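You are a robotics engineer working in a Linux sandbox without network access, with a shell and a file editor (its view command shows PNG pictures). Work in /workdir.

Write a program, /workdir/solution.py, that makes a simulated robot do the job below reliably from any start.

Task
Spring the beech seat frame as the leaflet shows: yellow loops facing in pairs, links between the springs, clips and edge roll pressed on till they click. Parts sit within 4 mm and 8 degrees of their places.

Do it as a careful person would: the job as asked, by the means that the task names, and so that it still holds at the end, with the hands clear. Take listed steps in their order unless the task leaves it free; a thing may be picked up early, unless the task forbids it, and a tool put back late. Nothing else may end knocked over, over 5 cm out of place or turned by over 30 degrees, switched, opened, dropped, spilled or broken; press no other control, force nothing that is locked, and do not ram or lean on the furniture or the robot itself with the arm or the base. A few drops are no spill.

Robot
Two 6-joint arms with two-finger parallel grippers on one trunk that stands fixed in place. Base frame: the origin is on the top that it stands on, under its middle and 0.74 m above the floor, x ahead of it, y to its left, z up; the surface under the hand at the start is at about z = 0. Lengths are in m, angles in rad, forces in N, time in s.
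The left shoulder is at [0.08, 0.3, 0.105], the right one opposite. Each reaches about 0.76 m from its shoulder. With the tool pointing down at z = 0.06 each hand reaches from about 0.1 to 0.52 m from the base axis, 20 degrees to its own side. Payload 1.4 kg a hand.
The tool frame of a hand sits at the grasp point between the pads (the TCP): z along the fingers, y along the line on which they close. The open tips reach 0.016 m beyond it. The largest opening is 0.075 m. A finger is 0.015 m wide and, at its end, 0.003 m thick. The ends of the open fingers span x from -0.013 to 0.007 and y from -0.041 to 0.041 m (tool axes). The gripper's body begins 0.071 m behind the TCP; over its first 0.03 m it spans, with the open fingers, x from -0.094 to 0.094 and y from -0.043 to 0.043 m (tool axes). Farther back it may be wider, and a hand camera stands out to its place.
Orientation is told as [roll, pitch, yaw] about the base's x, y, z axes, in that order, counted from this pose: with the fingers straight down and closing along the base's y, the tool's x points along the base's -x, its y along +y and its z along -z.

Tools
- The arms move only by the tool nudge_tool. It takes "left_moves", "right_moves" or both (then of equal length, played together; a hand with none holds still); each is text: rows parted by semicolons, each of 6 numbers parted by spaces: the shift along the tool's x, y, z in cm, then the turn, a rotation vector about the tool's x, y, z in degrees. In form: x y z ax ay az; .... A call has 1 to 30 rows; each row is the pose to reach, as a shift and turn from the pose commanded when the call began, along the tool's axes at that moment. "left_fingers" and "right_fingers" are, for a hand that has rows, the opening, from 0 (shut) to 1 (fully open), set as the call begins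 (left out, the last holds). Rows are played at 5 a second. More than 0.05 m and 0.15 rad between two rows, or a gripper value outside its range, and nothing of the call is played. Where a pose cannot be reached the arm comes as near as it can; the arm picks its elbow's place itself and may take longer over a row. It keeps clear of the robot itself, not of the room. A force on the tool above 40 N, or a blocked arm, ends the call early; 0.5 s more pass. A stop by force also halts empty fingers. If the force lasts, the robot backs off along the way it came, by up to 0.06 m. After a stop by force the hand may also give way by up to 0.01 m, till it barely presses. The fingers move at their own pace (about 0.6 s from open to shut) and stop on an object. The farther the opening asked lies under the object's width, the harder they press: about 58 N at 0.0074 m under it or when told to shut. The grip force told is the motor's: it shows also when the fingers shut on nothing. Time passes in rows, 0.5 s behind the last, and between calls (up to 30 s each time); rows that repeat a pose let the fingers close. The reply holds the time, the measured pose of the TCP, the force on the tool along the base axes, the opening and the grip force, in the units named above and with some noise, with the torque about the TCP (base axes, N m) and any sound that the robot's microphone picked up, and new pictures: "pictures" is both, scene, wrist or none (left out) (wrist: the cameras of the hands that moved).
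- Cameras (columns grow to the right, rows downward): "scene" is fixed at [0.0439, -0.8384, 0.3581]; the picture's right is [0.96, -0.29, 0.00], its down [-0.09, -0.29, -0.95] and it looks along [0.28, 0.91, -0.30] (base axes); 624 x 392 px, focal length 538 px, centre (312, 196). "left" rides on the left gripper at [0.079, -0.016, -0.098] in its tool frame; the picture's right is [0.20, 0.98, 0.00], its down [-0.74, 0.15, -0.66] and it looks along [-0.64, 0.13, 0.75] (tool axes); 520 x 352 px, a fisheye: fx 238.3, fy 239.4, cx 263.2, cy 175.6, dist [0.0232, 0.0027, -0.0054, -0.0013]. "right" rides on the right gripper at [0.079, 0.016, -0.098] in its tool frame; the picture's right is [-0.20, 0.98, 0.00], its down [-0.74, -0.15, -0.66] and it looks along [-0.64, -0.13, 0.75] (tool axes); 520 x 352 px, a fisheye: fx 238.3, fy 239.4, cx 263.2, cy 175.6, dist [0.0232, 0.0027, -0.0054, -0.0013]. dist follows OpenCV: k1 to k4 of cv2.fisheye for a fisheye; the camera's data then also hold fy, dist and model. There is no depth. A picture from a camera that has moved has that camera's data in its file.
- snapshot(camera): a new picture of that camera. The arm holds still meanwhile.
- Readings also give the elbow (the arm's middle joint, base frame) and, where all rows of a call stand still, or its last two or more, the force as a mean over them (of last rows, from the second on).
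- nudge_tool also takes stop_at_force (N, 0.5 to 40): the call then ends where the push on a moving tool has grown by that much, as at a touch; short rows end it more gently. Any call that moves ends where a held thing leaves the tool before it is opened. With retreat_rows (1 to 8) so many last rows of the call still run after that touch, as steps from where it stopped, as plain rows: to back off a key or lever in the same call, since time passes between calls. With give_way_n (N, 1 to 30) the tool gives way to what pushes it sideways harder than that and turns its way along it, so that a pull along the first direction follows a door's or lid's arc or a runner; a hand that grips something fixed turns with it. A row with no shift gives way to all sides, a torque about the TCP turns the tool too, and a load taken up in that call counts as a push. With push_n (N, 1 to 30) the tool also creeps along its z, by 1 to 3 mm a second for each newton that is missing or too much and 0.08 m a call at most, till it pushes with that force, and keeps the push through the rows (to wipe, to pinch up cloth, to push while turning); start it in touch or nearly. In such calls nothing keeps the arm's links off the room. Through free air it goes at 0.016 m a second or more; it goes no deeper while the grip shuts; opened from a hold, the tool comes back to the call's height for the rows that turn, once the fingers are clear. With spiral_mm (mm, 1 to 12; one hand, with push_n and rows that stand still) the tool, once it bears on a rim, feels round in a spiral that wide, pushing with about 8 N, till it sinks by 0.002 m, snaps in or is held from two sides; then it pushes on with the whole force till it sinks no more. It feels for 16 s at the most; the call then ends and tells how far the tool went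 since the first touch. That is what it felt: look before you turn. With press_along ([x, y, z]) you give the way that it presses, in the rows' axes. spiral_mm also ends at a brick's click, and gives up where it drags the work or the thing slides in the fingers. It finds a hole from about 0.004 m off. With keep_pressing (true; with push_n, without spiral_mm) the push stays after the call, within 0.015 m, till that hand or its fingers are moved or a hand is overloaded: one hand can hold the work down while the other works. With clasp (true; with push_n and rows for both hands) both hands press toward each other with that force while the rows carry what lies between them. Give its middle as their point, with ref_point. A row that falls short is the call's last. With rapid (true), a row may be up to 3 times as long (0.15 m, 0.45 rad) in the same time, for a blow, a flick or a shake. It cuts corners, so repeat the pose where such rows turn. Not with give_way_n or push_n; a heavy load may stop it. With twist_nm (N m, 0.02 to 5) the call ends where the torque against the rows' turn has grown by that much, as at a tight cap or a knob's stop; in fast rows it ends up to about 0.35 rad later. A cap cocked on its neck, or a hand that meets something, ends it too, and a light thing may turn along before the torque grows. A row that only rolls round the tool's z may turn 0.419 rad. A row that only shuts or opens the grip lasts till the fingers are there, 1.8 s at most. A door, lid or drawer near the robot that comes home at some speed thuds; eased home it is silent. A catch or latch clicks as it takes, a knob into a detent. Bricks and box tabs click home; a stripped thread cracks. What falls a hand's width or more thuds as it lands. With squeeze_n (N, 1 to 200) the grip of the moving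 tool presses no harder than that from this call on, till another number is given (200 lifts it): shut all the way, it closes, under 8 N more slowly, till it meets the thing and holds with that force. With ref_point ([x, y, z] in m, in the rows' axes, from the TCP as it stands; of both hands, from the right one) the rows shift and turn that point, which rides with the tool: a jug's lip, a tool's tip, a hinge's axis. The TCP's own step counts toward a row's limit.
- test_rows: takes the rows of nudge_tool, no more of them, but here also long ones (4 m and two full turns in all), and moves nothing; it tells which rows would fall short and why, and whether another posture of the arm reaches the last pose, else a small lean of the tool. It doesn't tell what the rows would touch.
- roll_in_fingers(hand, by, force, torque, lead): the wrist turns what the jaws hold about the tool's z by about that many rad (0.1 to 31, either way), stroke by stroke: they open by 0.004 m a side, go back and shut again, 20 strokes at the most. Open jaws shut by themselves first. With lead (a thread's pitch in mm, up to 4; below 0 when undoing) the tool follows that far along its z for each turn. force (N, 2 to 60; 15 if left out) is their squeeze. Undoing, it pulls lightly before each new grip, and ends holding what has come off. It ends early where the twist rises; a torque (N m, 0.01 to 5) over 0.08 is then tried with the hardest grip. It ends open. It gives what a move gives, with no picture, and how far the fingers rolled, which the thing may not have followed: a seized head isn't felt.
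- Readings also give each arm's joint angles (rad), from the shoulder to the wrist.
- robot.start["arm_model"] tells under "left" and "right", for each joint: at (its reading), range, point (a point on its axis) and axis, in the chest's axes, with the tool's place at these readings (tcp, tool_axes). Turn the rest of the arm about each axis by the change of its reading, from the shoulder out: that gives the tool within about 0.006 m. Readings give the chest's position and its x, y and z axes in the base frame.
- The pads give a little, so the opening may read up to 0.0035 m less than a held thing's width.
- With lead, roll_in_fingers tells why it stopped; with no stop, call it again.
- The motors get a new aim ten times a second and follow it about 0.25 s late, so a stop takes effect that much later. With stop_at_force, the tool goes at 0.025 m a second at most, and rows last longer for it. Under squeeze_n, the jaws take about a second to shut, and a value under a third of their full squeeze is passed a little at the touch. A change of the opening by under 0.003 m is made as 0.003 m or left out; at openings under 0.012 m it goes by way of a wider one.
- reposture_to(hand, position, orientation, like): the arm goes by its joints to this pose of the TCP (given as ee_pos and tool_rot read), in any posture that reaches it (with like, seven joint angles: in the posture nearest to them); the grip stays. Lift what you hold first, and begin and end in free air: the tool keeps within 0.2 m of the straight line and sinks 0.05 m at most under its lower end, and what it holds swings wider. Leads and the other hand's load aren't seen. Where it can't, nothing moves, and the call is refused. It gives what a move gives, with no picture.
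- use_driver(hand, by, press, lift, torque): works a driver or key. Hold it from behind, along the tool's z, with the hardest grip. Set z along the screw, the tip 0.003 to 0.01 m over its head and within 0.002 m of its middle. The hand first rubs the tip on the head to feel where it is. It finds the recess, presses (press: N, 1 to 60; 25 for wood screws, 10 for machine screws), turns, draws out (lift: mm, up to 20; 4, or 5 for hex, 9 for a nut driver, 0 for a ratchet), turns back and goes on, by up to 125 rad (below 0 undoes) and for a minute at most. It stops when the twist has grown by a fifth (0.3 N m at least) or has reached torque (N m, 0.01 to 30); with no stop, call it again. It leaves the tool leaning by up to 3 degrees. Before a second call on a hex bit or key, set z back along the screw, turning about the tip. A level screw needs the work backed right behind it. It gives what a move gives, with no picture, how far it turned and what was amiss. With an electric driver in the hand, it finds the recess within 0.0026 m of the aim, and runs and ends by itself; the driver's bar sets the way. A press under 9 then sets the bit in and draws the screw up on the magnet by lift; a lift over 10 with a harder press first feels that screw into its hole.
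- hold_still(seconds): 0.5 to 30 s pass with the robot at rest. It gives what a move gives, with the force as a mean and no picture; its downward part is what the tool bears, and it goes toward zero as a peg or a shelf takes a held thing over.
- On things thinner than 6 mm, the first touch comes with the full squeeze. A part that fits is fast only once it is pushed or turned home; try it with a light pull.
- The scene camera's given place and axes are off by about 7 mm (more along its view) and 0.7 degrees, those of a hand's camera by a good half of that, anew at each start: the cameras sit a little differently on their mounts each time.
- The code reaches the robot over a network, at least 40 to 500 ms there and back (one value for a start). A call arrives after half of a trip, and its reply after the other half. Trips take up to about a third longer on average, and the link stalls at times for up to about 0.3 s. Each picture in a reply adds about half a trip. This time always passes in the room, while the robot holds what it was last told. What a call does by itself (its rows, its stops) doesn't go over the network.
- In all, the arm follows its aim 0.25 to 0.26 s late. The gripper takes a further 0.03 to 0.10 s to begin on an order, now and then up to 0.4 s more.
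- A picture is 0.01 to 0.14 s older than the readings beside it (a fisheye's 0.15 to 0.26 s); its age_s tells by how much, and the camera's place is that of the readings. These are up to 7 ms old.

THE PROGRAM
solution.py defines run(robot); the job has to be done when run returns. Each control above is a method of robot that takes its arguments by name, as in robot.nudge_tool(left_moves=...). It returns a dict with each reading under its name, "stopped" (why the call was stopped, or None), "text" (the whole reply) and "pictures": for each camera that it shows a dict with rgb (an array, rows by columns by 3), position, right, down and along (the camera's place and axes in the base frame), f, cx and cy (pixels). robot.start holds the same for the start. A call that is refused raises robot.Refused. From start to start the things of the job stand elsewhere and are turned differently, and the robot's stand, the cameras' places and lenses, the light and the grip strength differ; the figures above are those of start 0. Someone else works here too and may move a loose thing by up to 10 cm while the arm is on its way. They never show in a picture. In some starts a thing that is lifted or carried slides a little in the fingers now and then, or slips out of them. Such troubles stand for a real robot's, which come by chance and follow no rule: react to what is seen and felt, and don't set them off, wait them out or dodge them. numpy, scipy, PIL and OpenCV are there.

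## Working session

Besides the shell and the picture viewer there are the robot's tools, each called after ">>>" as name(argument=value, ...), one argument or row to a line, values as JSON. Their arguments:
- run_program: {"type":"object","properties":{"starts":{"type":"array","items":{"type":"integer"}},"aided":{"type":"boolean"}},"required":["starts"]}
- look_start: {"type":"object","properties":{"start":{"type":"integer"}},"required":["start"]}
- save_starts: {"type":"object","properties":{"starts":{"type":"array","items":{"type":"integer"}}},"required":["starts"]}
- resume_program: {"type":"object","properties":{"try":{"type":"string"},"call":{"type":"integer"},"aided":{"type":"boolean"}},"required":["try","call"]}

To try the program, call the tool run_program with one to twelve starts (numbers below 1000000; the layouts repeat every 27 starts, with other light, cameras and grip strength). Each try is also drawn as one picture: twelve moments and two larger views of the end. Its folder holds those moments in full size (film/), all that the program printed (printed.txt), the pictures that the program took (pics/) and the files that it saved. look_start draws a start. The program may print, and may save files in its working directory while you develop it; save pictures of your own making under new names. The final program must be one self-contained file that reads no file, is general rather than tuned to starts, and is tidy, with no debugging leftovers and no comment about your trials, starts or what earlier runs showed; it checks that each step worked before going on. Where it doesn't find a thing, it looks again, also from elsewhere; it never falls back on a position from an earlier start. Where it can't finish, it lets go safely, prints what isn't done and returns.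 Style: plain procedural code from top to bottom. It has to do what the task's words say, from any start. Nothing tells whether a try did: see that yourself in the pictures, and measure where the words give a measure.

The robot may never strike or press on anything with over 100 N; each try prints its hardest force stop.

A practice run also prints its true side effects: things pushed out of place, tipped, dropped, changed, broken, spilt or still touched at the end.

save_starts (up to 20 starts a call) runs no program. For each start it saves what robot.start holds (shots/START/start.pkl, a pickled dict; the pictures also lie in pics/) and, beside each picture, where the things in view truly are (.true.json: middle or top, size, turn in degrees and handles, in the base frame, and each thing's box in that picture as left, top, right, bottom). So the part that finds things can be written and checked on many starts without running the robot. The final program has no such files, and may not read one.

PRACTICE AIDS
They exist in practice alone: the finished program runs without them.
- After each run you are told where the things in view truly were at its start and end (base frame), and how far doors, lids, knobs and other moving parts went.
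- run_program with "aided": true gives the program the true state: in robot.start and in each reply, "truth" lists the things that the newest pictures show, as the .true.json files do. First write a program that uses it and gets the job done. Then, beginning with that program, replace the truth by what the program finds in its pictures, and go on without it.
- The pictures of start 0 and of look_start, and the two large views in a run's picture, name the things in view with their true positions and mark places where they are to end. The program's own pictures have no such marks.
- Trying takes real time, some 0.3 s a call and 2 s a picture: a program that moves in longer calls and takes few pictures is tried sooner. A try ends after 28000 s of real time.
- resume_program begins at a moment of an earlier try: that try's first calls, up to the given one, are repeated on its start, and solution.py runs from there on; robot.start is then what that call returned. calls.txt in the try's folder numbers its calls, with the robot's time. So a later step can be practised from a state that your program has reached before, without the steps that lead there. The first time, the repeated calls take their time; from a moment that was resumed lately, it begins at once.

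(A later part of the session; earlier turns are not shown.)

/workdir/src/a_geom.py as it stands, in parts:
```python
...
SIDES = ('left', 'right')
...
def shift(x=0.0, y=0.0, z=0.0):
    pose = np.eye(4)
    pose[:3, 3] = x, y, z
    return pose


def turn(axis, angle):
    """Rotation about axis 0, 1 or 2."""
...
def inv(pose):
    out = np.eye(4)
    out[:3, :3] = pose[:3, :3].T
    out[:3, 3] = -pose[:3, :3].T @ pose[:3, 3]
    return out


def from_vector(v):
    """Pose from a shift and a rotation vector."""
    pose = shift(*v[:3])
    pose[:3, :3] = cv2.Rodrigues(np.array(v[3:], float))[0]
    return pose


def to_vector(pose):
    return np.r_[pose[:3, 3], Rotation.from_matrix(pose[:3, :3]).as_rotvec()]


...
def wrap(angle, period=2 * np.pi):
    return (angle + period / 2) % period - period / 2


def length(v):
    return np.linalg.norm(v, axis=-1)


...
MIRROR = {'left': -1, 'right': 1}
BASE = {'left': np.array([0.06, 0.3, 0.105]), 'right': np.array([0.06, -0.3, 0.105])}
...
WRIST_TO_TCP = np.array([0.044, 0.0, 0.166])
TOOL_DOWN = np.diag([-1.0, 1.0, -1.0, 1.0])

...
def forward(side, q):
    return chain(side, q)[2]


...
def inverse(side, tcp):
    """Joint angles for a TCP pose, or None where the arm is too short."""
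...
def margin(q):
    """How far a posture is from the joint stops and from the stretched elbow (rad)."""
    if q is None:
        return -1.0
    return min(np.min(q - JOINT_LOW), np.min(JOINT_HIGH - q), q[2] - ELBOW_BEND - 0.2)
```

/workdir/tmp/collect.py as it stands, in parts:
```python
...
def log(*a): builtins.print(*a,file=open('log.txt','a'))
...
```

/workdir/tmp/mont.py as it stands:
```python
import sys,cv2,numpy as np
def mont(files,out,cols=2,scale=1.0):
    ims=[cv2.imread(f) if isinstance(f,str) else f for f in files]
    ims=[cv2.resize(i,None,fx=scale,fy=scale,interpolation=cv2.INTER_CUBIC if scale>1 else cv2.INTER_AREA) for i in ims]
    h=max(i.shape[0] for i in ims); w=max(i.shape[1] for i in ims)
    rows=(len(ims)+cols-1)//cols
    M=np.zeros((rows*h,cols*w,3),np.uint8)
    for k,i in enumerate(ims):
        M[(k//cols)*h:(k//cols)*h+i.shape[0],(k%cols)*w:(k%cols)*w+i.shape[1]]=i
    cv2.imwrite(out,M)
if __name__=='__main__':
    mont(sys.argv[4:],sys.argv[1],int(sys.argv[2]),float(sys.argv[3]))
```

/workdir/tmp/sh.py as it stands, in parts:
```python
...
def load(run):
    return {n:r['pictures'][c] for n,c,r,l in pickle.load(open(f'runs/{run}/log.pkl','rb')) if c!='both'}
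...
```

View /workdir/tmp/m.png

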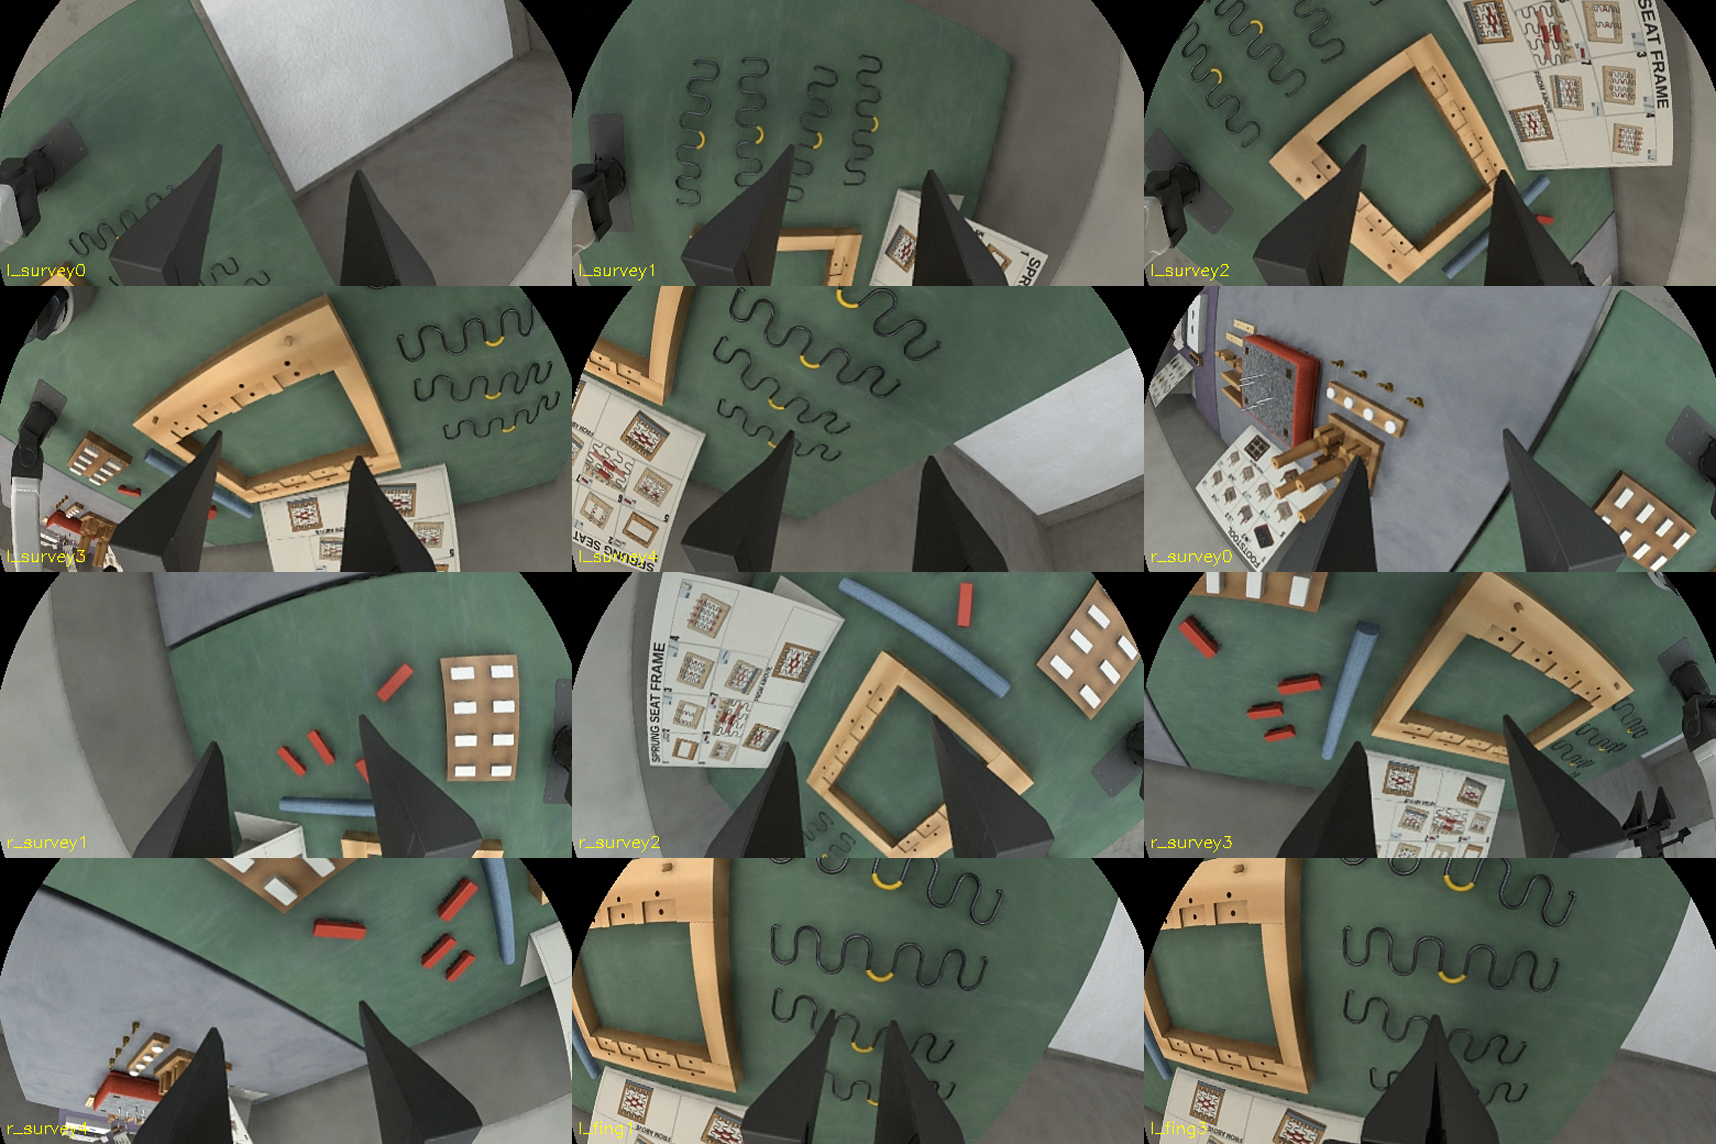

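View /workdir/start0/pics/000_scene.png

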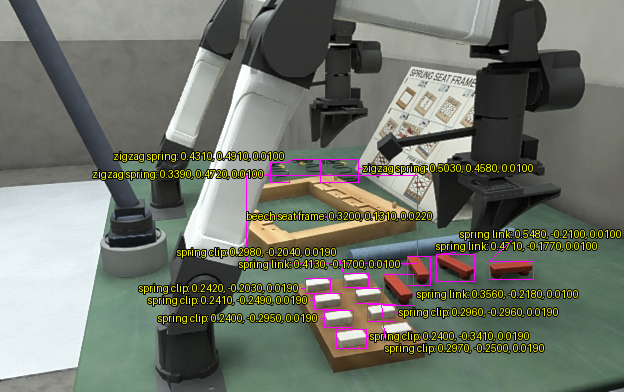

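View /workdir/start0/pics/000_right.png

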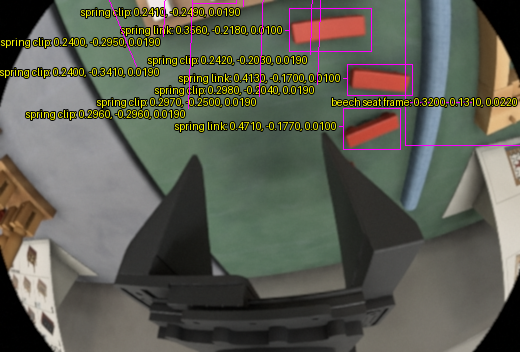

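```bash
cd /workdir && python3 -c "
import pickle
L=pickle.load(open('runs/012_start0/log.pkl','rb'))
n,s,r,l=L[20]
print(n,list(l.keys()))
print(l['text'])
p=r['pictures'][s]; print({k:v for k,v in p.items() if k!='rgb'})
print(r['truth'][:3])
print(L[0][2].keys())
print([t for t in L[-1][2]['truth'] if t['name'] in('edge roll','spring link','spring clip')][:6])
print(set(t['name'] for e in L for t in e[2]['truth']))
"; cat tmp/dry.py; cat runs/012_start2/printed.txt | tail -5; ls runs/012_start2
```

```text
l_lash1 ['stopped', 'text', 'time', 'left_ee_pos', 'left_tool_rot', 'left_force', 'left_mean force', 'left_torque', 'left_grip_width', 'left_grip_force', 'left_joint angles', 'left_elbow', 'right_ee_pos', 'right_tool_rot', 'right_force', 'right_mean force', 'right_torque', 'right_grip_width', 'right_grip_force', 'right_joint angles', 'right_elbow', "left joints allow a turn about the tool's z of", 'chest position', 'chest axes', 'truth', 'pictures', 'qcmd']
time: 73.7
left_ee_pos: [0.3099, 0.194, 0.1039]
left_tool_rot: [-0.008, -0.178, -0.394]
left_force: [0.2, -0.3, 1.0]
left_mean force: [-0.15, 0.89, 1.43]
left_torque: [-0.06, -0.03, -0.01]
left_grip_width: 0.0749
left_grip_force: 0.0
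left_joint angles: [0.396, 0.002, 0.0, 1.892, 1.07, 1.564, 0.002]
left_elbow: [0.079, 0.2918, 0.369]
right_ee_pos: [0.3972, -0.294, 0.1252]
right_tool_rot: [0.012, 0.038, -0.003]
right_force: [0.4, 0.9, 0.0]
right_mean force: [0.28, 0.17, -0.17]
right_torque: [0.0, 0.0, -0.04]
right_grip_width: 0.0749
right_grip_force: 0.0
right_joint angles: [0.01, 0.469, 0.0, 1.251, 1.461, 1.557, 0.012]
right_elbow: [0.1991, -0.2989, 0.3409]
left joints allow a turn about the tool's z of: [2.094, -2.094]
chest position: [-0.0, -0.0, 0.1051]
chest axes: [[1.0, 0.0, 0.0], [0.0, 1.0, 0.0], [0.0, 0.0, 1.0]]
{'position': array([0.2163, 0.2155, 0.1866]), 'right': array([ 0.1941,  0.98  , -0.0453]), 'down': array([ 0.6239, -0.0877,  0.7766]), 'along': array([ 0.7571, -0.179 , -0.6284]), 'f': 238.3, 'cx': 263.2, 'cy': 175.6, 'fy': 239.4, 'dist': array([ 0.0232,  0.0027, -0.0054, -0.0013]), 'model': 'fisheye', 'age_s': 0.198}
[{'name': 'beech seat frame', 'centre': [0.32, 0.131, 0.022], 'size': [0.32, 0.3, 0.044], 'yaw': 102.0, 'tilt': 0, 'foot_top_z': [0.0, 0.044]}, {'name': 'zigzag spring', 'centre': [0.255, 0.474, 0.01], 'size': [0.046, 0.227, 0.022], 'yaw': -8.0, 'tilt': 0, 'foot_top_z': [-0.001, 0.021]}, {'name': 'zigzag spring', 'centre': [0.339, 0.472, 0.01], 'size': [0.046, 0.227, 0.022], 'yaw': 0.0, 'tilt': 0, 'foot_top_z': [-0.001, 0.021]}]
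dict_keys(['stopped', 'text', 'time', 'left_ee_pos', 'left_tool_rot', 'left_force', 'left_torque', 'left_grip_width', 'left_grip_force', 'left_joint angles', 'left_elbow', 'right_ee_pos', 'right_tool_rot', 'right_force', 'right_torque', 'right_grip_width', 'right_grip_force', 'right_joint angles', 'right_elbow', 'chest position', 'chest axes', 'truth', 'pictures', 'arm_model'])
[{'name': 'spring link', 'centre': [0.356, -0.218, 0.01], 'size': [0.064, 0.018, 0.019], 'yaw': -91.0, 'tilt': 0, 'foot_top_z': [0.0, 0.019]}, {'name': 'spring link', 'centre': [0.413, -0.17, 0.01], 'size': [0.064, 0.018, 0.019], 'yaw': -102.0, 'tilt': 0, 'foot_top_z': [0.0, 0.019]}, {'name': 'spring link', 'centre': [0.471, -0.177, 0.01], 'size': [0.064, 0.018, 0.019], 'yaw': -76.0, 'tilt': 0, 'foot_top_z': [0.0, 0.019]}, {'name': 'spring link', 'centre': [0.548, -0.21, 0.01], 'size': [0.064, 0.018, 0.019], 'yaw': 174.0, 'tilt': 0, 'foot_top_z': [0.0, 0.019]}, {'name': 'spring clip', 'centre': [0.242, -0.203, 0.019], 'size': [0.016, 0.032, 0.026], 'yaw': -91.0, 'tilt': 0, 'foot_top_z': [0.006, 0.032]}, {'name': 'spring clip', 'centre': [0.241, -0.249, 0.019], 'size': [0.016, 0.032, 0.026], 'yaw': -91.0, 'tilt': 0, 'foot_top_z': [0.006, 0.032]}]
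{'spring link', 'spring clip', 'zigzag spring', 'beech seat frame'}
import json,runpy,os
os.makedirs('/tmp/dry',exist_ok=True); g=runpy.run_path('/workdir/solution.py'); os.chdir('/tmp/dry')
class R:
    def __getattr__(s,n): return lambda **k: dict(stopped=None,text='')
for s in (0,2,3,4,11):
    r=R(); T={}
    for c in('scene','left','right'):
        for t in json.load(open(f'/workdir/shots/{s}/pics/000_{c}.true.json'))['things']: T[tuple(t['centre'])]=t
    r.start={'truth':list(T.values())}; g['run'](r); print(s,len(g['S']['log']))
calls.txt
film
film.png
log.pkl
pics
printed.txt
solution.py
```

```bash
cd /workdir && df -h . | tail -1; du -sh runs; ls runs/012_start0/pics | head -8; head -8 runs/012_start0/calls.txt | cut -c1-200; python3 -c "
import pickle,cv2,numpy as np
L=pickle.load(open('runs/012_start0/log.pkl','rb'))
n,s,r,l=L[1]
print(r['text'])
import glob
f=sorted(glob.glob('runs/012_start0/pics/*left.png'))
print(f[:3])
for k in range(3): print(np.abs(cv2.imread(f[k])[...,::-1].astype(int)-r['pictures']['left']['rgb']).max())
"
```

```text
/dev/vda        252G  2.0G   80G   3% /
566M	runs
000_left.json
000_left.png
000_right.json
000_right.png
000_scene.json
000_scene.png
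003_left.json
003_left.png
1 1.0 s reposture_to
2 2.5 s nudge_tool
3 2.6 s snapshot
4 4.2 s nudge_tool
5 4.3 s snapshot
6 5.8 s nudge_tool
7 5.9 s snapshot
8 7.5 s nudge_tool
taken
['runs/012_start0/pics/000_left.png', 'runs/012_start0/pics/003_left.png', 'runs/012_start0/pics/005_left.png']
217
0
221
```

```bash
cd /workdir && cat > dev/rec.py <<'EOF'


# ---- dev recorder (never part of the final program)
import pickle as _pk, builtins as _bi, traceback as _tb
_LOG = open('log.txt', 'w')
def log(*a):
    with np.printoptions(precision=4, suppress=True, linewidth=200):
        _bi.print('[%d]' % len(_CALLS), *a, file=_LOG, flush=True)
_CALLS = []
def _strip(r):
    r = dict(r)
    r['pictures'] = {c: {k: v for k, v in p.items() if k != 'rgb'} for c, p in r.get('pictures', {}).items()}
    return r
class _Rec:
    def __init__(s, robot):
        s._r = robot; s.start = robot.start; s.Refused = robot.Refused
    def __getattr__(s, name):
        def call(**kw):
            try:
                r = getattr(s._r, name)(**kw)
            except s._r.Refused as e:
                _CALLS.append((name, kw, {'refused': str(e)})); log('REFUSED', name, e); raise
            _CALLS.append((name, kw, _strip(r)))
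            return r
        return call
_inner_run = run
def run(robot):
    rec = _Rec(robot)
    try:
        _inner_run(rec)
    except Exception:
        log(_tb.format_exc()); _bi.print('CRASH', _tb.format_exc()[-600:])
    finally:
        _pk.dump((_strip(robot.start), _CALLS, globals().get('DUMP')), open('calls.pkl', 'wb'))
EOF
cat > tmp/mot0.py <<'EOF'

ARMS = {side: {} for side in SIDES}
LINK = {}
DUMP = []
BAND0 = np.array([5, 13, 11, 13, 8, 8]) * 1e-3

def note(reply):
    LINK['reply'] = reply
    for side, arm in ARMS.items():
        pose = shift(*reply[side + '_ee_pos'])
        pose[:3, :3] = Rotation.from_euler('xyz', reply[side + '_tool_rot']).as_matrix()
        arm['pose'] = pose @ TOOL_DOWN
        arm['q'] = inverse(side, arm['pose'])
        arm['width'] = reply[side + '_grip_width']
        arm['force'] = np.array(reply.get(side + '_mean force', reply[side + '_force']))
    return reply

def sync(side, q):
    T = forward(side, q)
    note(LINK['robot'].reposture_to(hand=side, position=list(T[:3, 3]), orientation=list(Rotation.from_matrix((T @ TOOL_DOWN)[:3, :3]).as_euler('xyz'))))
    ARMS[side]['command'] = np.array(q)

def play(side, postures, fingers=None, **options):
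    arm = ARMS[side]
    if fingers is not None: options[side + '_fingers'] = fingers
    postures = list(postures)
    while postures:
        part, postures = postures[:30], postures[30:]
        start = inv(forward(side, arm['command']))
        rows = [to_vector(start @ forward(side, q)) * np.repeat([100, 180 / np.pi], 3) for q in part]
        r = note(LINK['robot'].nudge_tool(**{side + '_moves': '; '.join(' '.join('%.4f' % x for x in row) for row in rows)}, **options))
        arm['command'] = part[-1]
        DUMP.append((len(_CALLS), side, part[-1], arm['q']))
        extra = [l for l in r['text'].split('\n') if not l.startswith(('time', 'left', 'right', 'chest'))]
        if extra: log('TEXT', extra)
        if r['stopped'] or 'out of reach' in r['text']:
            log('STOP', r['stopped']); arm['command'] = arm['q'] + arm['sag']; return r
    return r

def between(side, q0, q1, step=0.045):
    P = [forward(side, q0 + (q1 - q0) * t) for t in np.linspace(0, 1, 11)]
    d = [to_vector(inv(a) @ b) for a, b in zip(P, P[1:])]
    n = max(1, int(np.ceil(10 * max(max(length(v[:3]) / step, length(v[3:]) / step / 3) for v in d))))
    return [q0 + (q1 - q0) * k / n for k in range(1, n + 1)]

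def follow(side, path, hold=1, learn=True, tiny=0.0006, **options):
    """path: wanted true postures"""
    arm = ARMS[side]; q0 = last = arm['q']; way = arm['way'].copy(); rows = []; command = arm['command']
    anchor = q0.copy()
    for k, q in enumerate(path):
        moving = np.abs(q - anchor) > tiny
        new = np.where(moving, np.sign(q - anchor), way)
        if k == 0 and np.any(new != way): rows.append(np.where(moving, q0 + arm['sag'] + new * arm['band'], command))
        way = new; anchor = np.where(moving, q, anchor)
        command = np.where(moving, q + arm['sag'] + way * arm['band'], command); rows.append(command)
    out = []; c = arm['command']
    for q in rows: out += between(side, c, q, 0.048); c = q
    r = play(side, out + [c] * hold, **options)
    if learn and not r['stopped']:
        moved = np.abs(anchor - q0) > tiny
        miss = np.where(moved, command - arm['q'] - arm['sag'] - way * arm['band'], 0)
        flipped = (way != arm['way']) & (np.abs(anchor - q0) < 0.15)
        arm['sag'] = arm['sag'] + miss * np.where(flipped, 0.5, 1.0)
        arm['band'] = np.clip(arm['band'] + np.where(flipped, 0.5 * miss * way, 0), 0.002, 0.04)
    arm['way'] = way
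    return r

def glide(side, pose, **kw):
    q = inverse(side, pose); assert margin(q) > 0, q
    return follow(side, between(side, ARMS[side]['q'], q, 0.04), **kw)

def line(side, pose, step=0.02, **kw):
    a = ARMS[side]['pose']; v = to_vector(inv(a) @ pose)
    n = max(1, int(np.ceil(max(length(v[:3]) / step, length(v[3:]) / step / 5))))
    path = [inverse(side, a @ from_vector(v * k / n)) for k in range(1, n + 1)]
    assert all(margin(q) > 0 for q in path), path
    return follow(side, path, **kw)

def settle(side, pose, tol=0.0004, n=5):
    for k in range(n):
        e = to_vector(inv(pose) @ ARMS[side]['pose'])
        log('  settle', k, e * 1e3)
        if length(e[:3]) < tol and length(e[3:]) < 0.004: break
        line(side, pose)

def tool(p, yaw, lean=0):
    return shift(*p) @ turn(2, yaw) @ turn(1, -lean) @ TOOL_DOWN

def snap(side, name):
    r = LINK['robot'].snapshot(camera=side); log('SNAP', name, side); LINK['truth'] = r.get('truth'); return r

def grip(side, width, **kw):
    return play(side, [ARMS[side]['command']] * 5, fingers=width / 0.075, **kw)

def begin(robot):
    LINK['robot'] = robot; note(robot.start)
    for side, arm in ARMS.items():
        arm.update(band=BAND0.copy(), sag=np.zeros(6), way=np.ones(6))
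        sync(side, inverse(side, tool((0.3, -0.33 * MIRROR[side], 0.15), 0)))

def near(name, p, truth=None):
    L = [t for t in (truth or LINK['truth']) if t['name'] == name]
    return min(L, key=lambda t: length(np.array(t['centre'])[:2] - p[:2])) if L else None
EOF
cat > tmp/e1.py <<'EOF'

def show(h, name):
    o = 'left' if h == 'right' else 'right'; m = MIRROR[h]
    snap(h, name + '_own')
    glide(h, tool((0.3, -0.2 * m, 0.16), 0))
    A = shift(0.36, -0.03 * m, 0.25) @ turn(2, m * 1.1) @ turn(1, -np.pi / 2) @ TOOL_DOWN
    glide(h, A)
    B = shift(0.38, 0.08 * m, 0.29) @ turn(2, -m * 1.1) @ turn(1, -np.pi / 2) @ TOOL_DOWN
    if 'roll' in name: B = shift(0.0, 0.05*m, 0) @ B
    glide(o, tool((0.3, 0.25 * m, 0.16), 0)); glide(o, B, hold=2); snap(o, name + '_a')
    glide(h, A @ turn(2, 1.5), hold=2); snap(o, name + '_b'); snap(h, name + '_own2')
    glide(h, A @ turn(2, 0.7), hold=2); snap(o, name + '_c')
    glide(h, shift(0.36, -0.03 * m, 0.23) @ turn(2, m * 0.6) @ turn(1, -1.1) @ TOOL_DOWN, hold=2); snap(o, name + '_d')
    glide(h, shift(0.36, -0.03 * m, 0.23) @ turn(2, m * 0.6) @ turn(1, -1.1) @ TOOL_DOWN @ turn(2, 1.5), hold=2); snap(o, name + '_e')
    glide(o, tool((0.3, 0.25 * m, 0.16), 0)); glide(o, tool((0.3, 0.36 * m, 0.16), 0))
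    glide(h, tool((0.3, -0.2 * m, 0.16), 0))

def pick(h, c, yaw, z, width, name):
    rad = np.arctan2(*(c - BASE[h])[1::-1]); yaw = rad + wrap(yaw - rad, np.pi)
    P = tool((c[0], c[1], z), yaw)
    glide(h, shift(0, 0, 0.08) @ P, fingers=width / 0.075); line(h, shift(0, 0, 0.025) @ P); settle(h, shift(0, 0, 0.025) @ P); snap(h, name + '_above')
    line(h, P, step=0.008); settle(h, P); snap(h, name + '_at')
    grip(h, 0); log('width', ARMS[h]['width']); snap(h, name + '_shut')
    line(h, shift(0, 0, 0.03) @ P, step=0.008, learn=False); snap(h, name + '_lift'); line(h, shift(0, 0, 0.08) @ P)
    return P

def run(robot):
    begin(robot); T = robot.start['truth']; h = 'right'
    t = [t for t in T if t['name'] == 'spring link'][0]
    P = pick(h, np.array(t['centre']), np.radians(t['yaw']), 0.024, 0.045, 'link'); show(h, 'link')
    glide(h, shift(0, 0, 0.08) @ P); line(h, shift(0, 0, 0.02) @ P); line(h, P, step=0.005); grip(h, 0.04); line(h, shift(0, 0, 0.08) @ P)
    P = pick(h, np.array([0.39, -0.09, 0]), 0, 0.022, 0.06, 'roll') if False else None
    glide(h, tool((0.39, -0.09, 0.09), 0), hold=2); r = snap(h, 'roll_look'); log(r['truth'])
    t = near('edge roll', np.array([0.39, -0.09]))
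    if t:
        P = pick(h, np.array(t['centre']), np.radians(t['yaw']), 0.021, 0.055, 'roll'); show(h, 'roll')
        glide(h, shift(0, 0, 0.08) @ P); line(h, shift(0, 0, 0.02) @ P); line(h, P, step=0.005); grip(h, 0.05); line(h, shift(0, 0, 0.08) @ P)
    t = near('spring clip', np.array([0.297, -0.25]), T)
    P = pick(h, np.array(t['centre']), np.radians(t['yaw'] + 90), 0.039, 0.034, 'clip'); show(h, 'clip')
EOF
cat src/a_geom.py tmp/mot0.py tmp/e1.py dev/rec.py > solution.py
cat > tmp/dry.py <<'EOF'
# kinematic fake robot: perfect tracking, truth from shots
import json,runpy,os,sys,pickle,numpy as np
from scipy.spatial.transform import Rotation as Ro
os.makedirs('/tmp/dry',exist_ok=True); os.chdir('/tmp/dry'); g=runpy.run_path('/workdir/solution.py')
class R:
    Refused=KeyError
    def __init__(s,n):
        T={}
        for c in('scene','left','right'):
            for t in json.load(open(f'/workdir/shots/{n}/pics/000_{c}.true.json'))['things']: T[tuple(t['centre'])]=t
        s.T=list(T.values()); F=s.T[0]['centre']; s.T.append(dict(name='edge roll',centre=[0.39,F[1]-0.22,0.013],yaw=0))
        s.start=pickle.load(open(f'/workdir/shots/{n}/start.pkl','rb')); s.start['truth']=s.T
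        s.P={h:s.pose(s.start[h+'_ee_pos'],s.start[h+'_tool_rot']) for h in('left','right')}
    def pose(s,p,r):
        P=g['shift'](*p); P[:3,:3]=Ro.from_euler('xyz',r).as_matrix(); return P@g['TOOL_DOWN']
    def reply(s):
        r=dict(s.start,stopped=None,text='time')
        for h,P in s.P.items(): r[h+'_ee_pos']=P[:3,3]; r[h+'_tool_rot']=Ro.from_matrix((P@g['TOOL_DOWN'])[:3,:3]).as_euler('xyz')
        return r
    def reposture_to(s,hand,position,orientation): s.P[hand]=s.pose(position,orientation); return s.reply()
    def nudge_tool(s,**k):
        for h in s.P:
            if h+'_moves' in k:
                rows=np.array([r.split() for r in k[h+'_moves'].split(';')],float)/np.repeat([100,180/np.pi],3); assert len(rows)<=30
                P=[np.eye(4)]+[g['from_vector'](v) for v in rows]
                for a,b in zip(P,P[1:]):
                    v=g['to_vector'](g['inv'](a)@b); assert np.linalg.norm(v[:3])<=0.05 and np.linalg.norm(v[3:])<=0.15,v
                s.P[h]=s.P[h]@P[-1]
        return s.reply()
    def __getattr__(s,n): return lambda **k: s.reply()
g['run'].__globals__['settle']=lambda *a,**k:None
g['run'](R(int(sys.argv[1]))); print(len(g['run'].__globals__['_CALLS']))
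EOF
python3 tmp/dry.py 0
```

```text
98
```

>>> run_program(
  starts=[81],
  aided=true,
)

```text
start 81: the program ran to its end; ended at 132 s after 82 calls; force stops 0; side effects: wsprung clip5 is still touched; picture: runs/013_start81/film.png
truly, at the start (base frame, m): beech seat frame middle [0.32, 0.131, 0.022], turned 102.0 degrees; zigzag spring middle [0.255, 0.474, 0.01], turned -8.0 degrees; zigzag spring middle [0.339, 0.472, 0.01], turned 0.0 degrees; zigzag spring middle [0.431, 0.491, 0.01], turned -179.0 degrees; zigzag spring middle [0.503, 0.458, 0.01], turned -2.0 degrees; spring link middle [0.356, -0.218, 0.01], turned -91.0 degrees; spring link middle [0.413, -0.17, 0.01], turned -102.0 degrees; spring link middle [0.471, -0.177, 0.01], turned -76.0 degrees; spring link middle [0.548, -0.21, 0.01], turned 174.0 degrees; spring clip middle [0.242, -0.203, 0.019], turned -91.0 degrees; spring clip middle [0.241, -0.249, 0.019], turned -91.0 degrees; spring clip middle [0.24, -0.295, 0.019], turned -91.0 degrees; spring clip middle [0.24, -0.341, 0.019], turned -91.0 degrees; spring clip middle [0.298, -0.204, 0.019], turned -91.0 degrees; spring clip middle [0.297, -0.25, 0.019], turned -91.0 degrees; spring clip middle [0.296, -0.296, 0.019], turned -91.0 degrees
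truly, at the end (base frame, m): beech seat frame middle [0.32, 0.131, 0.022], turned 102.0 degrees; zigzag spring middle [0.255, 0.474, 0.01], turned -8.0 degrees; zigzag spring middle [0.339, 0.472, 0.01], turned 0.0 degrees; zigzag spring middle [0.431, 0.491, 0.01], turned -179.0 degrees; zigzag spring middle [0.503, 0.458, 0.01], turned -2.0 degrees; spring link middle [0.356, -0.217, 0.01], turned -92.0 degrees; spring link middle [0.413, -0.17, 0.01], turned -102.0 degrees; spring link middle [0.471, -0.177, 0.01], turned -76.0 degrees; spring link middle [0.548, -0.21, 0.01], turned 174.0 degrees; spring clip middle [0.241, -0.199, 0.019], turned -91.0 degrees; spring clip middle [0.241, -0.245, 0.019], turned -91.0 degrees; spring clip middle [0.241, -0.291, 0.019], turned -90.0 degrees; spring clip middle [0.24, -0.337, 0.019], turned -90.0 degrees; spring clip middle [0.297, -0.199, 0.019], turned -90.0 degrees; spring clip middle [0.297, -0.19, 0.14], turned -92.0 degrees; spring clip middle [0.297, -0.291, 0.019], turned -89.0 degrees
```

```bash
cd /workdir && cat > tmp/v.py <<'EOF'
# usage: v.py RUN cols scale crop(x0,y0,x1,y1 or -) names/numbers...
import sys,re,glob,cv2; sys.path.insert(0,'tmp')
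from mont import mont
run=glob.glob('runs/%s*'%sys.argv[1])[0]; names={}
for l in open(run+'/log.txt'):
    m=re.match(r'\[(\d+)\] SNAP (\S+) (\S+)',l)
    if m: names[m[2]]=(int(m[1]),m[3])
ims=[]
c=[0,0,520,352] if sys.argv[4]=='-' else list(map(int,sys.argv[4].split(',')))
for n in sys.argv[5:]:
    f=glob.glob(run+'/pics/%03d_*.png'%(names[n][0] if n in names else int(n)))[0]
    im=cv2.imread(f)[c[1]:c[3],c[0]:c[2]].copy(); s=float(sys.argv[3]); im=cv2.resize(im,None,fx=s,fy=s,interpolation=cv2.INTER_CUBIC); cv2.putText(im,n,(5,15),0,0.5,(0,255,255),1); ims.append(im)
mont(ims,'tmp/m.png',int(sys.argv[2]),1)
EOF
cut -c1-170 runs/013_start81/log.txt | head -90
```

```text
[4]   settle 0 [ 1.3928 -0.4244 -1.6    11.0043 -1.9761  4.354 ]
[5]   settle 1 [-0.3895  0.6069 -0.6    -3.9977  1.0093 -4.655 ]
[6]   settle 2 [ 0.7824 -1.0138 -0.5     4.0033 -1.9933  3.347 ]
[7]   settle 3 [ 0.5139  0.7912  0.6    -7.0027  3.9953  1.357 ]
[8]   settle 4 [ 0.014   0.7999  0.6    -5.     -0.0009  0.343 ]
[10] SNAP link_above right
[11]   settle 0 [-0.9173 -0.9841 -1.5     2.0013 -1.9987  1.345 ]
[12]   settle 1 [ 0.1895 -0.6034  0.8     3.      0.002   1.343 ]
[13]   settle 2 [-0.6086 -0.4895  0.2     3.     -0.0025 -1.657 ]
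[14]   settle 3 [ 0.2703 -1.705  -1.5     4.0033 -1.9933  3.347 ]
[15]   settle 4 [ 0.5087  0.4912  1.3     0.      0.     -3.657 ]
[17] SNAP link_at right
[18] width 0.0171
[19] SNAP link_shut right
[21] SNAP link_lift right
[23] SNAP link_own right
[28] SNAP link_a left
[30] SNAP link_b left
[31] SNAP link_own2 right
[33] SNAP link_c left
[35] SNAP link_d left
[37] SNAP link_e left
[47] SNAP roll_look right
[47] [{'name': 'beech seat frame', 'centre': [0.32, 0.131, 0.022], 'size': [0.32, 0.3, 0.044], 'yaw': 102.0, 'tilt': 0, 'foot_top_z': [0.0, 0.044]}, {'name': 'zigzag spri
[49]   settle 0 [ 2.4363  2.0578 -0.4    -1.992  11.0014 -1.4423]
[50]   settle 1 [ 0.3964 -0.207   0.4     6.0005  1.9986 -0.4593]
[51]   settle 2 [ 0.1    -0.0017  0.3     0.0005  2.     -0.4533]
[52] SNAP clip_above right
[53]   settle 0 [-1.2963  0.2227  0.1    -1.9981 -7.0005  0.5397]
[54]   settle 1 [-0.5174 -0.9911  1.3     3.0044  5.9978 -1.4623]
[55]   settle 2 [-0.9841  0.9173 -0.4    -3.0036 -4.9978 -1.4608]
[56]   settle 3 [-0.1052 -0.2982 -0.6     0.      0.      5.5467]
[57]   settle 4 [ 0.1052  0.2982  0.1     4.0054  1.9891 -5.4573]
[59] SNAP clip_at right
[60] width 0.015
[61] SNAP clip_shut right
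[63] SNAP clip_lift right
[65] SNAP clip_own right
[70] SNAP clip_a left
[72] SNAP clip_b left
[73] SNAP clip_own2 right
[75] SNAP clip_c left
[77] SNAP clip_d left
[79] SNAP clip_e left
```

```bash
cd /workdir && python3 tmp/v.py 013 4 2 150,0,370,200 link_shut link_own2 link_a link_b link_c link_d link_e clip_at clip_shut clip_own clip_a clip_b clip_c clip_d clip_e clip_own2; python3 -c "
import pickle
s,C,D=pickle.load(open('runs/013_start81/calls.pkl','rb'))
for k in (46,51,60,64,69,71): print(k,[(t['name'][-6:],t['centre']) for t in C[k][2]['truth']][-3:],len(C[k][2]['truth']))
"
```

```text
46 [('g clip', [0.297, -0.25, 0.019]), ('g clip', [0.296, -0.296, 0.019]), ('g clip', [0.296, -0.342, 0.019])] 16
51 [('g clip', [0.297, -0.25, 0.019]), ('g clip', [0.296, -0.296, 0.019]), ('g clip', [0.296, -0.342, 0.019])] 16
60 [('g clip', [0.297, -0.245, 0.019]), ('g clip', [0.297, -0.291, 0.019]), ('g clip', [0.296, -0.337, 0.019])] 16
64 [('g clip', [0.296, -0.245, 0.097]), ('g clip', [0.297, -0.291, 0.019]), ('g clip', [0.296, -0.337, 0.019])] 16
69 [('g clip', [0.353, -0.013, 0.268]), ('g clip', [0.297, -0.291, 0.019]), ('g clip', [0.296, -0.337, 0.019])] 16
71 [('g clip', [0.343, -0.01, 0.267]), ('g clip', [0.297, -0.291, 0.019]), ('g clip', [0.296, -0.337, 0.019])] 16Traceback (most recent call last):
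  File "/workdir/tmp/v.py", line 11, in <module>
    f=glob.glob(run+'/pics/%03d_*.png'%(names[n][0] if n in names else int(n)))[0]
      ~~~~~~~~~~~~~~~~~~~~~~~~~~~~~~~~~~~~~~~~~~~~~~~~~~~~~~~~~~~~~~~~~~~~~~~~~^^^
IndexError: list index out of range
```

View /workdir/tmp/m.png

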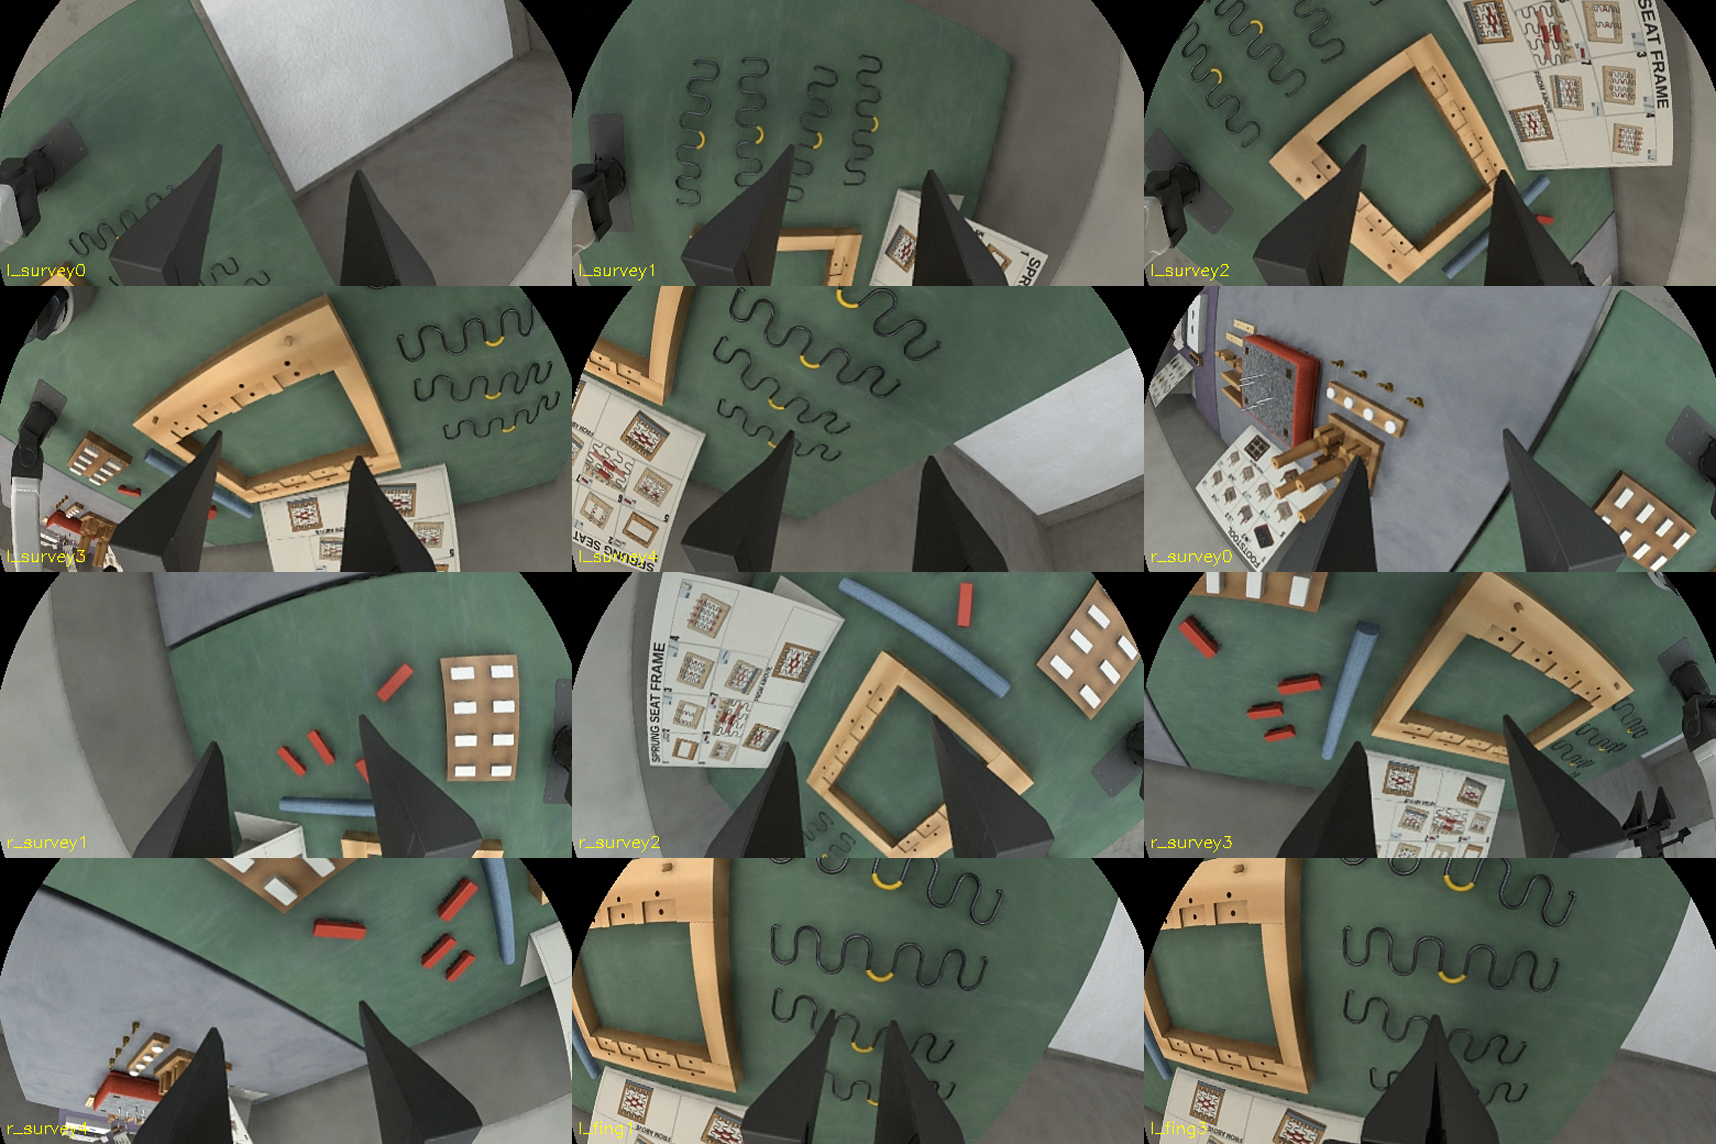

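```bash
cd /workdir && ls runs/013_start81/pics | grep png | tr '\n' ' '; grep -n snapshot runs/013_start81/calls.txt | head -5
```

```text
000_left.png 000_right.png 000_scene.png 012_right.png 020_right.png 023_right.png 025_right.png 027_right.png 034_left.png 037_left.png 038_right.png 040_left.png 043_left.png 045_left.png 059_right.png 065_right.png 074_right.png 076_right.png 078_right.png 081_right.png 088_left.png 090_left.png 091_right.png 094_left.png 096_left.png 099_left.png 10:10 13.1 s snapshot
17:17 20.9 s snapshot
19:19 22.7 s snapshot
21:21 24.6 s snapshot
23:23 26.0 s snapshot
```

```bash
cd /workdir && cat > dev/runs.py <<'EOF'
import glob,pickle,re,os,cv2,numpy as np
def folder(run):
    g=sorted(glob.glob('/workdir/runs/%s*'%run)); return g[0]
def load(run):
    """start reply, calls [(name,kw,reply)], dump; each picture dict gets 'file'"""
    d=folder(run); s,C,D=pickle.load(open(d+'/calls.pkl','rb'))
    files={c:[f for f in sorted(glob.glob(d+'/pics/*_%s.png'%c),key=lambda f:int(os.path.basename(f).split('_')[0]))] for c in('left','right','scene')}
    need={c:sum(c in r.get('pictures',{}) for n,k,r in C) for c in files}
    for c,p in s['pictures'].items(): p['file']=files[c][0] if files[c] else None
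    k={c:len(files[c])-need[c] for c in files}
    for n,kw,r in C:
        for c,p in r.get('pictures',{}).items(): p['file']=files[c][k[c]]; k[c]+=1
    return s,C,D
def pic(p): return dict(p,rgb=cv2.imread(p['file'])[...,::-1].copy())
def named(run):
    s,C,D=load(run); out={}
    for l in open(folder(run)+'/log.txt'):
        m=re.match(r'\[(\d+)\] SNAP (\S+) (\S+)',l)
        if m:
            i=int(m[1])-1; last=next(C[j][2] for j in range(i,-1,-1) if 'left_ee_pos' in C[j][2])
            out[m[2]]=dict(C[i][2]['pictures'][m[3]],side=m[3],reading=last,truth=C[i][2].get('truth'))
    return out
EOF
cat > tmp/v.py <<'EOF'
# usage: v.py RUN cols scale crop(x0,y0,x1,y1 or -) names/call numbers...
import sys,cv2; sys.path.insert(0,'tmp'); sys.path.insert(0,'dev')
from mont import mont
import runs
N=runs.named(sys.argv[1]); C=runs.load(sys.argv[1])[1]
ims=[]
c=[0,0,520,352] if sys.argv[4]=='-' else list(map(int,sys.argv[4].split(',')))
for n in sys.argv[5:]:
    f=N[n]['file'] if n in N else list(C[int(n)-1][2]['pictures'].values())[0]['file']
    im=cv2.imread(f)[c[1]:c[3],c[0]:c[2]].copy(); s=float(sys.argv[3]); im=cv2.resize(im,None,fx=s,fy=s,interpolation=cv2.INTER_CUBIC); cv2.putText(im,n,(5,15),0,0.5,(0,255,255),1); ims.append(im)
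mont(ims,'tmp/m.png',int(sys.argv[2]),1)
EOF
python3 tmp/v.py 013 4 2 150,0,370,200 link_shut link_own2 link_a link_b link_c link_d link_e clip_at clip_shut clip_own clip_a clip_b clip_c clip_d clip_e clip_own2
```

```text
(no output)
```

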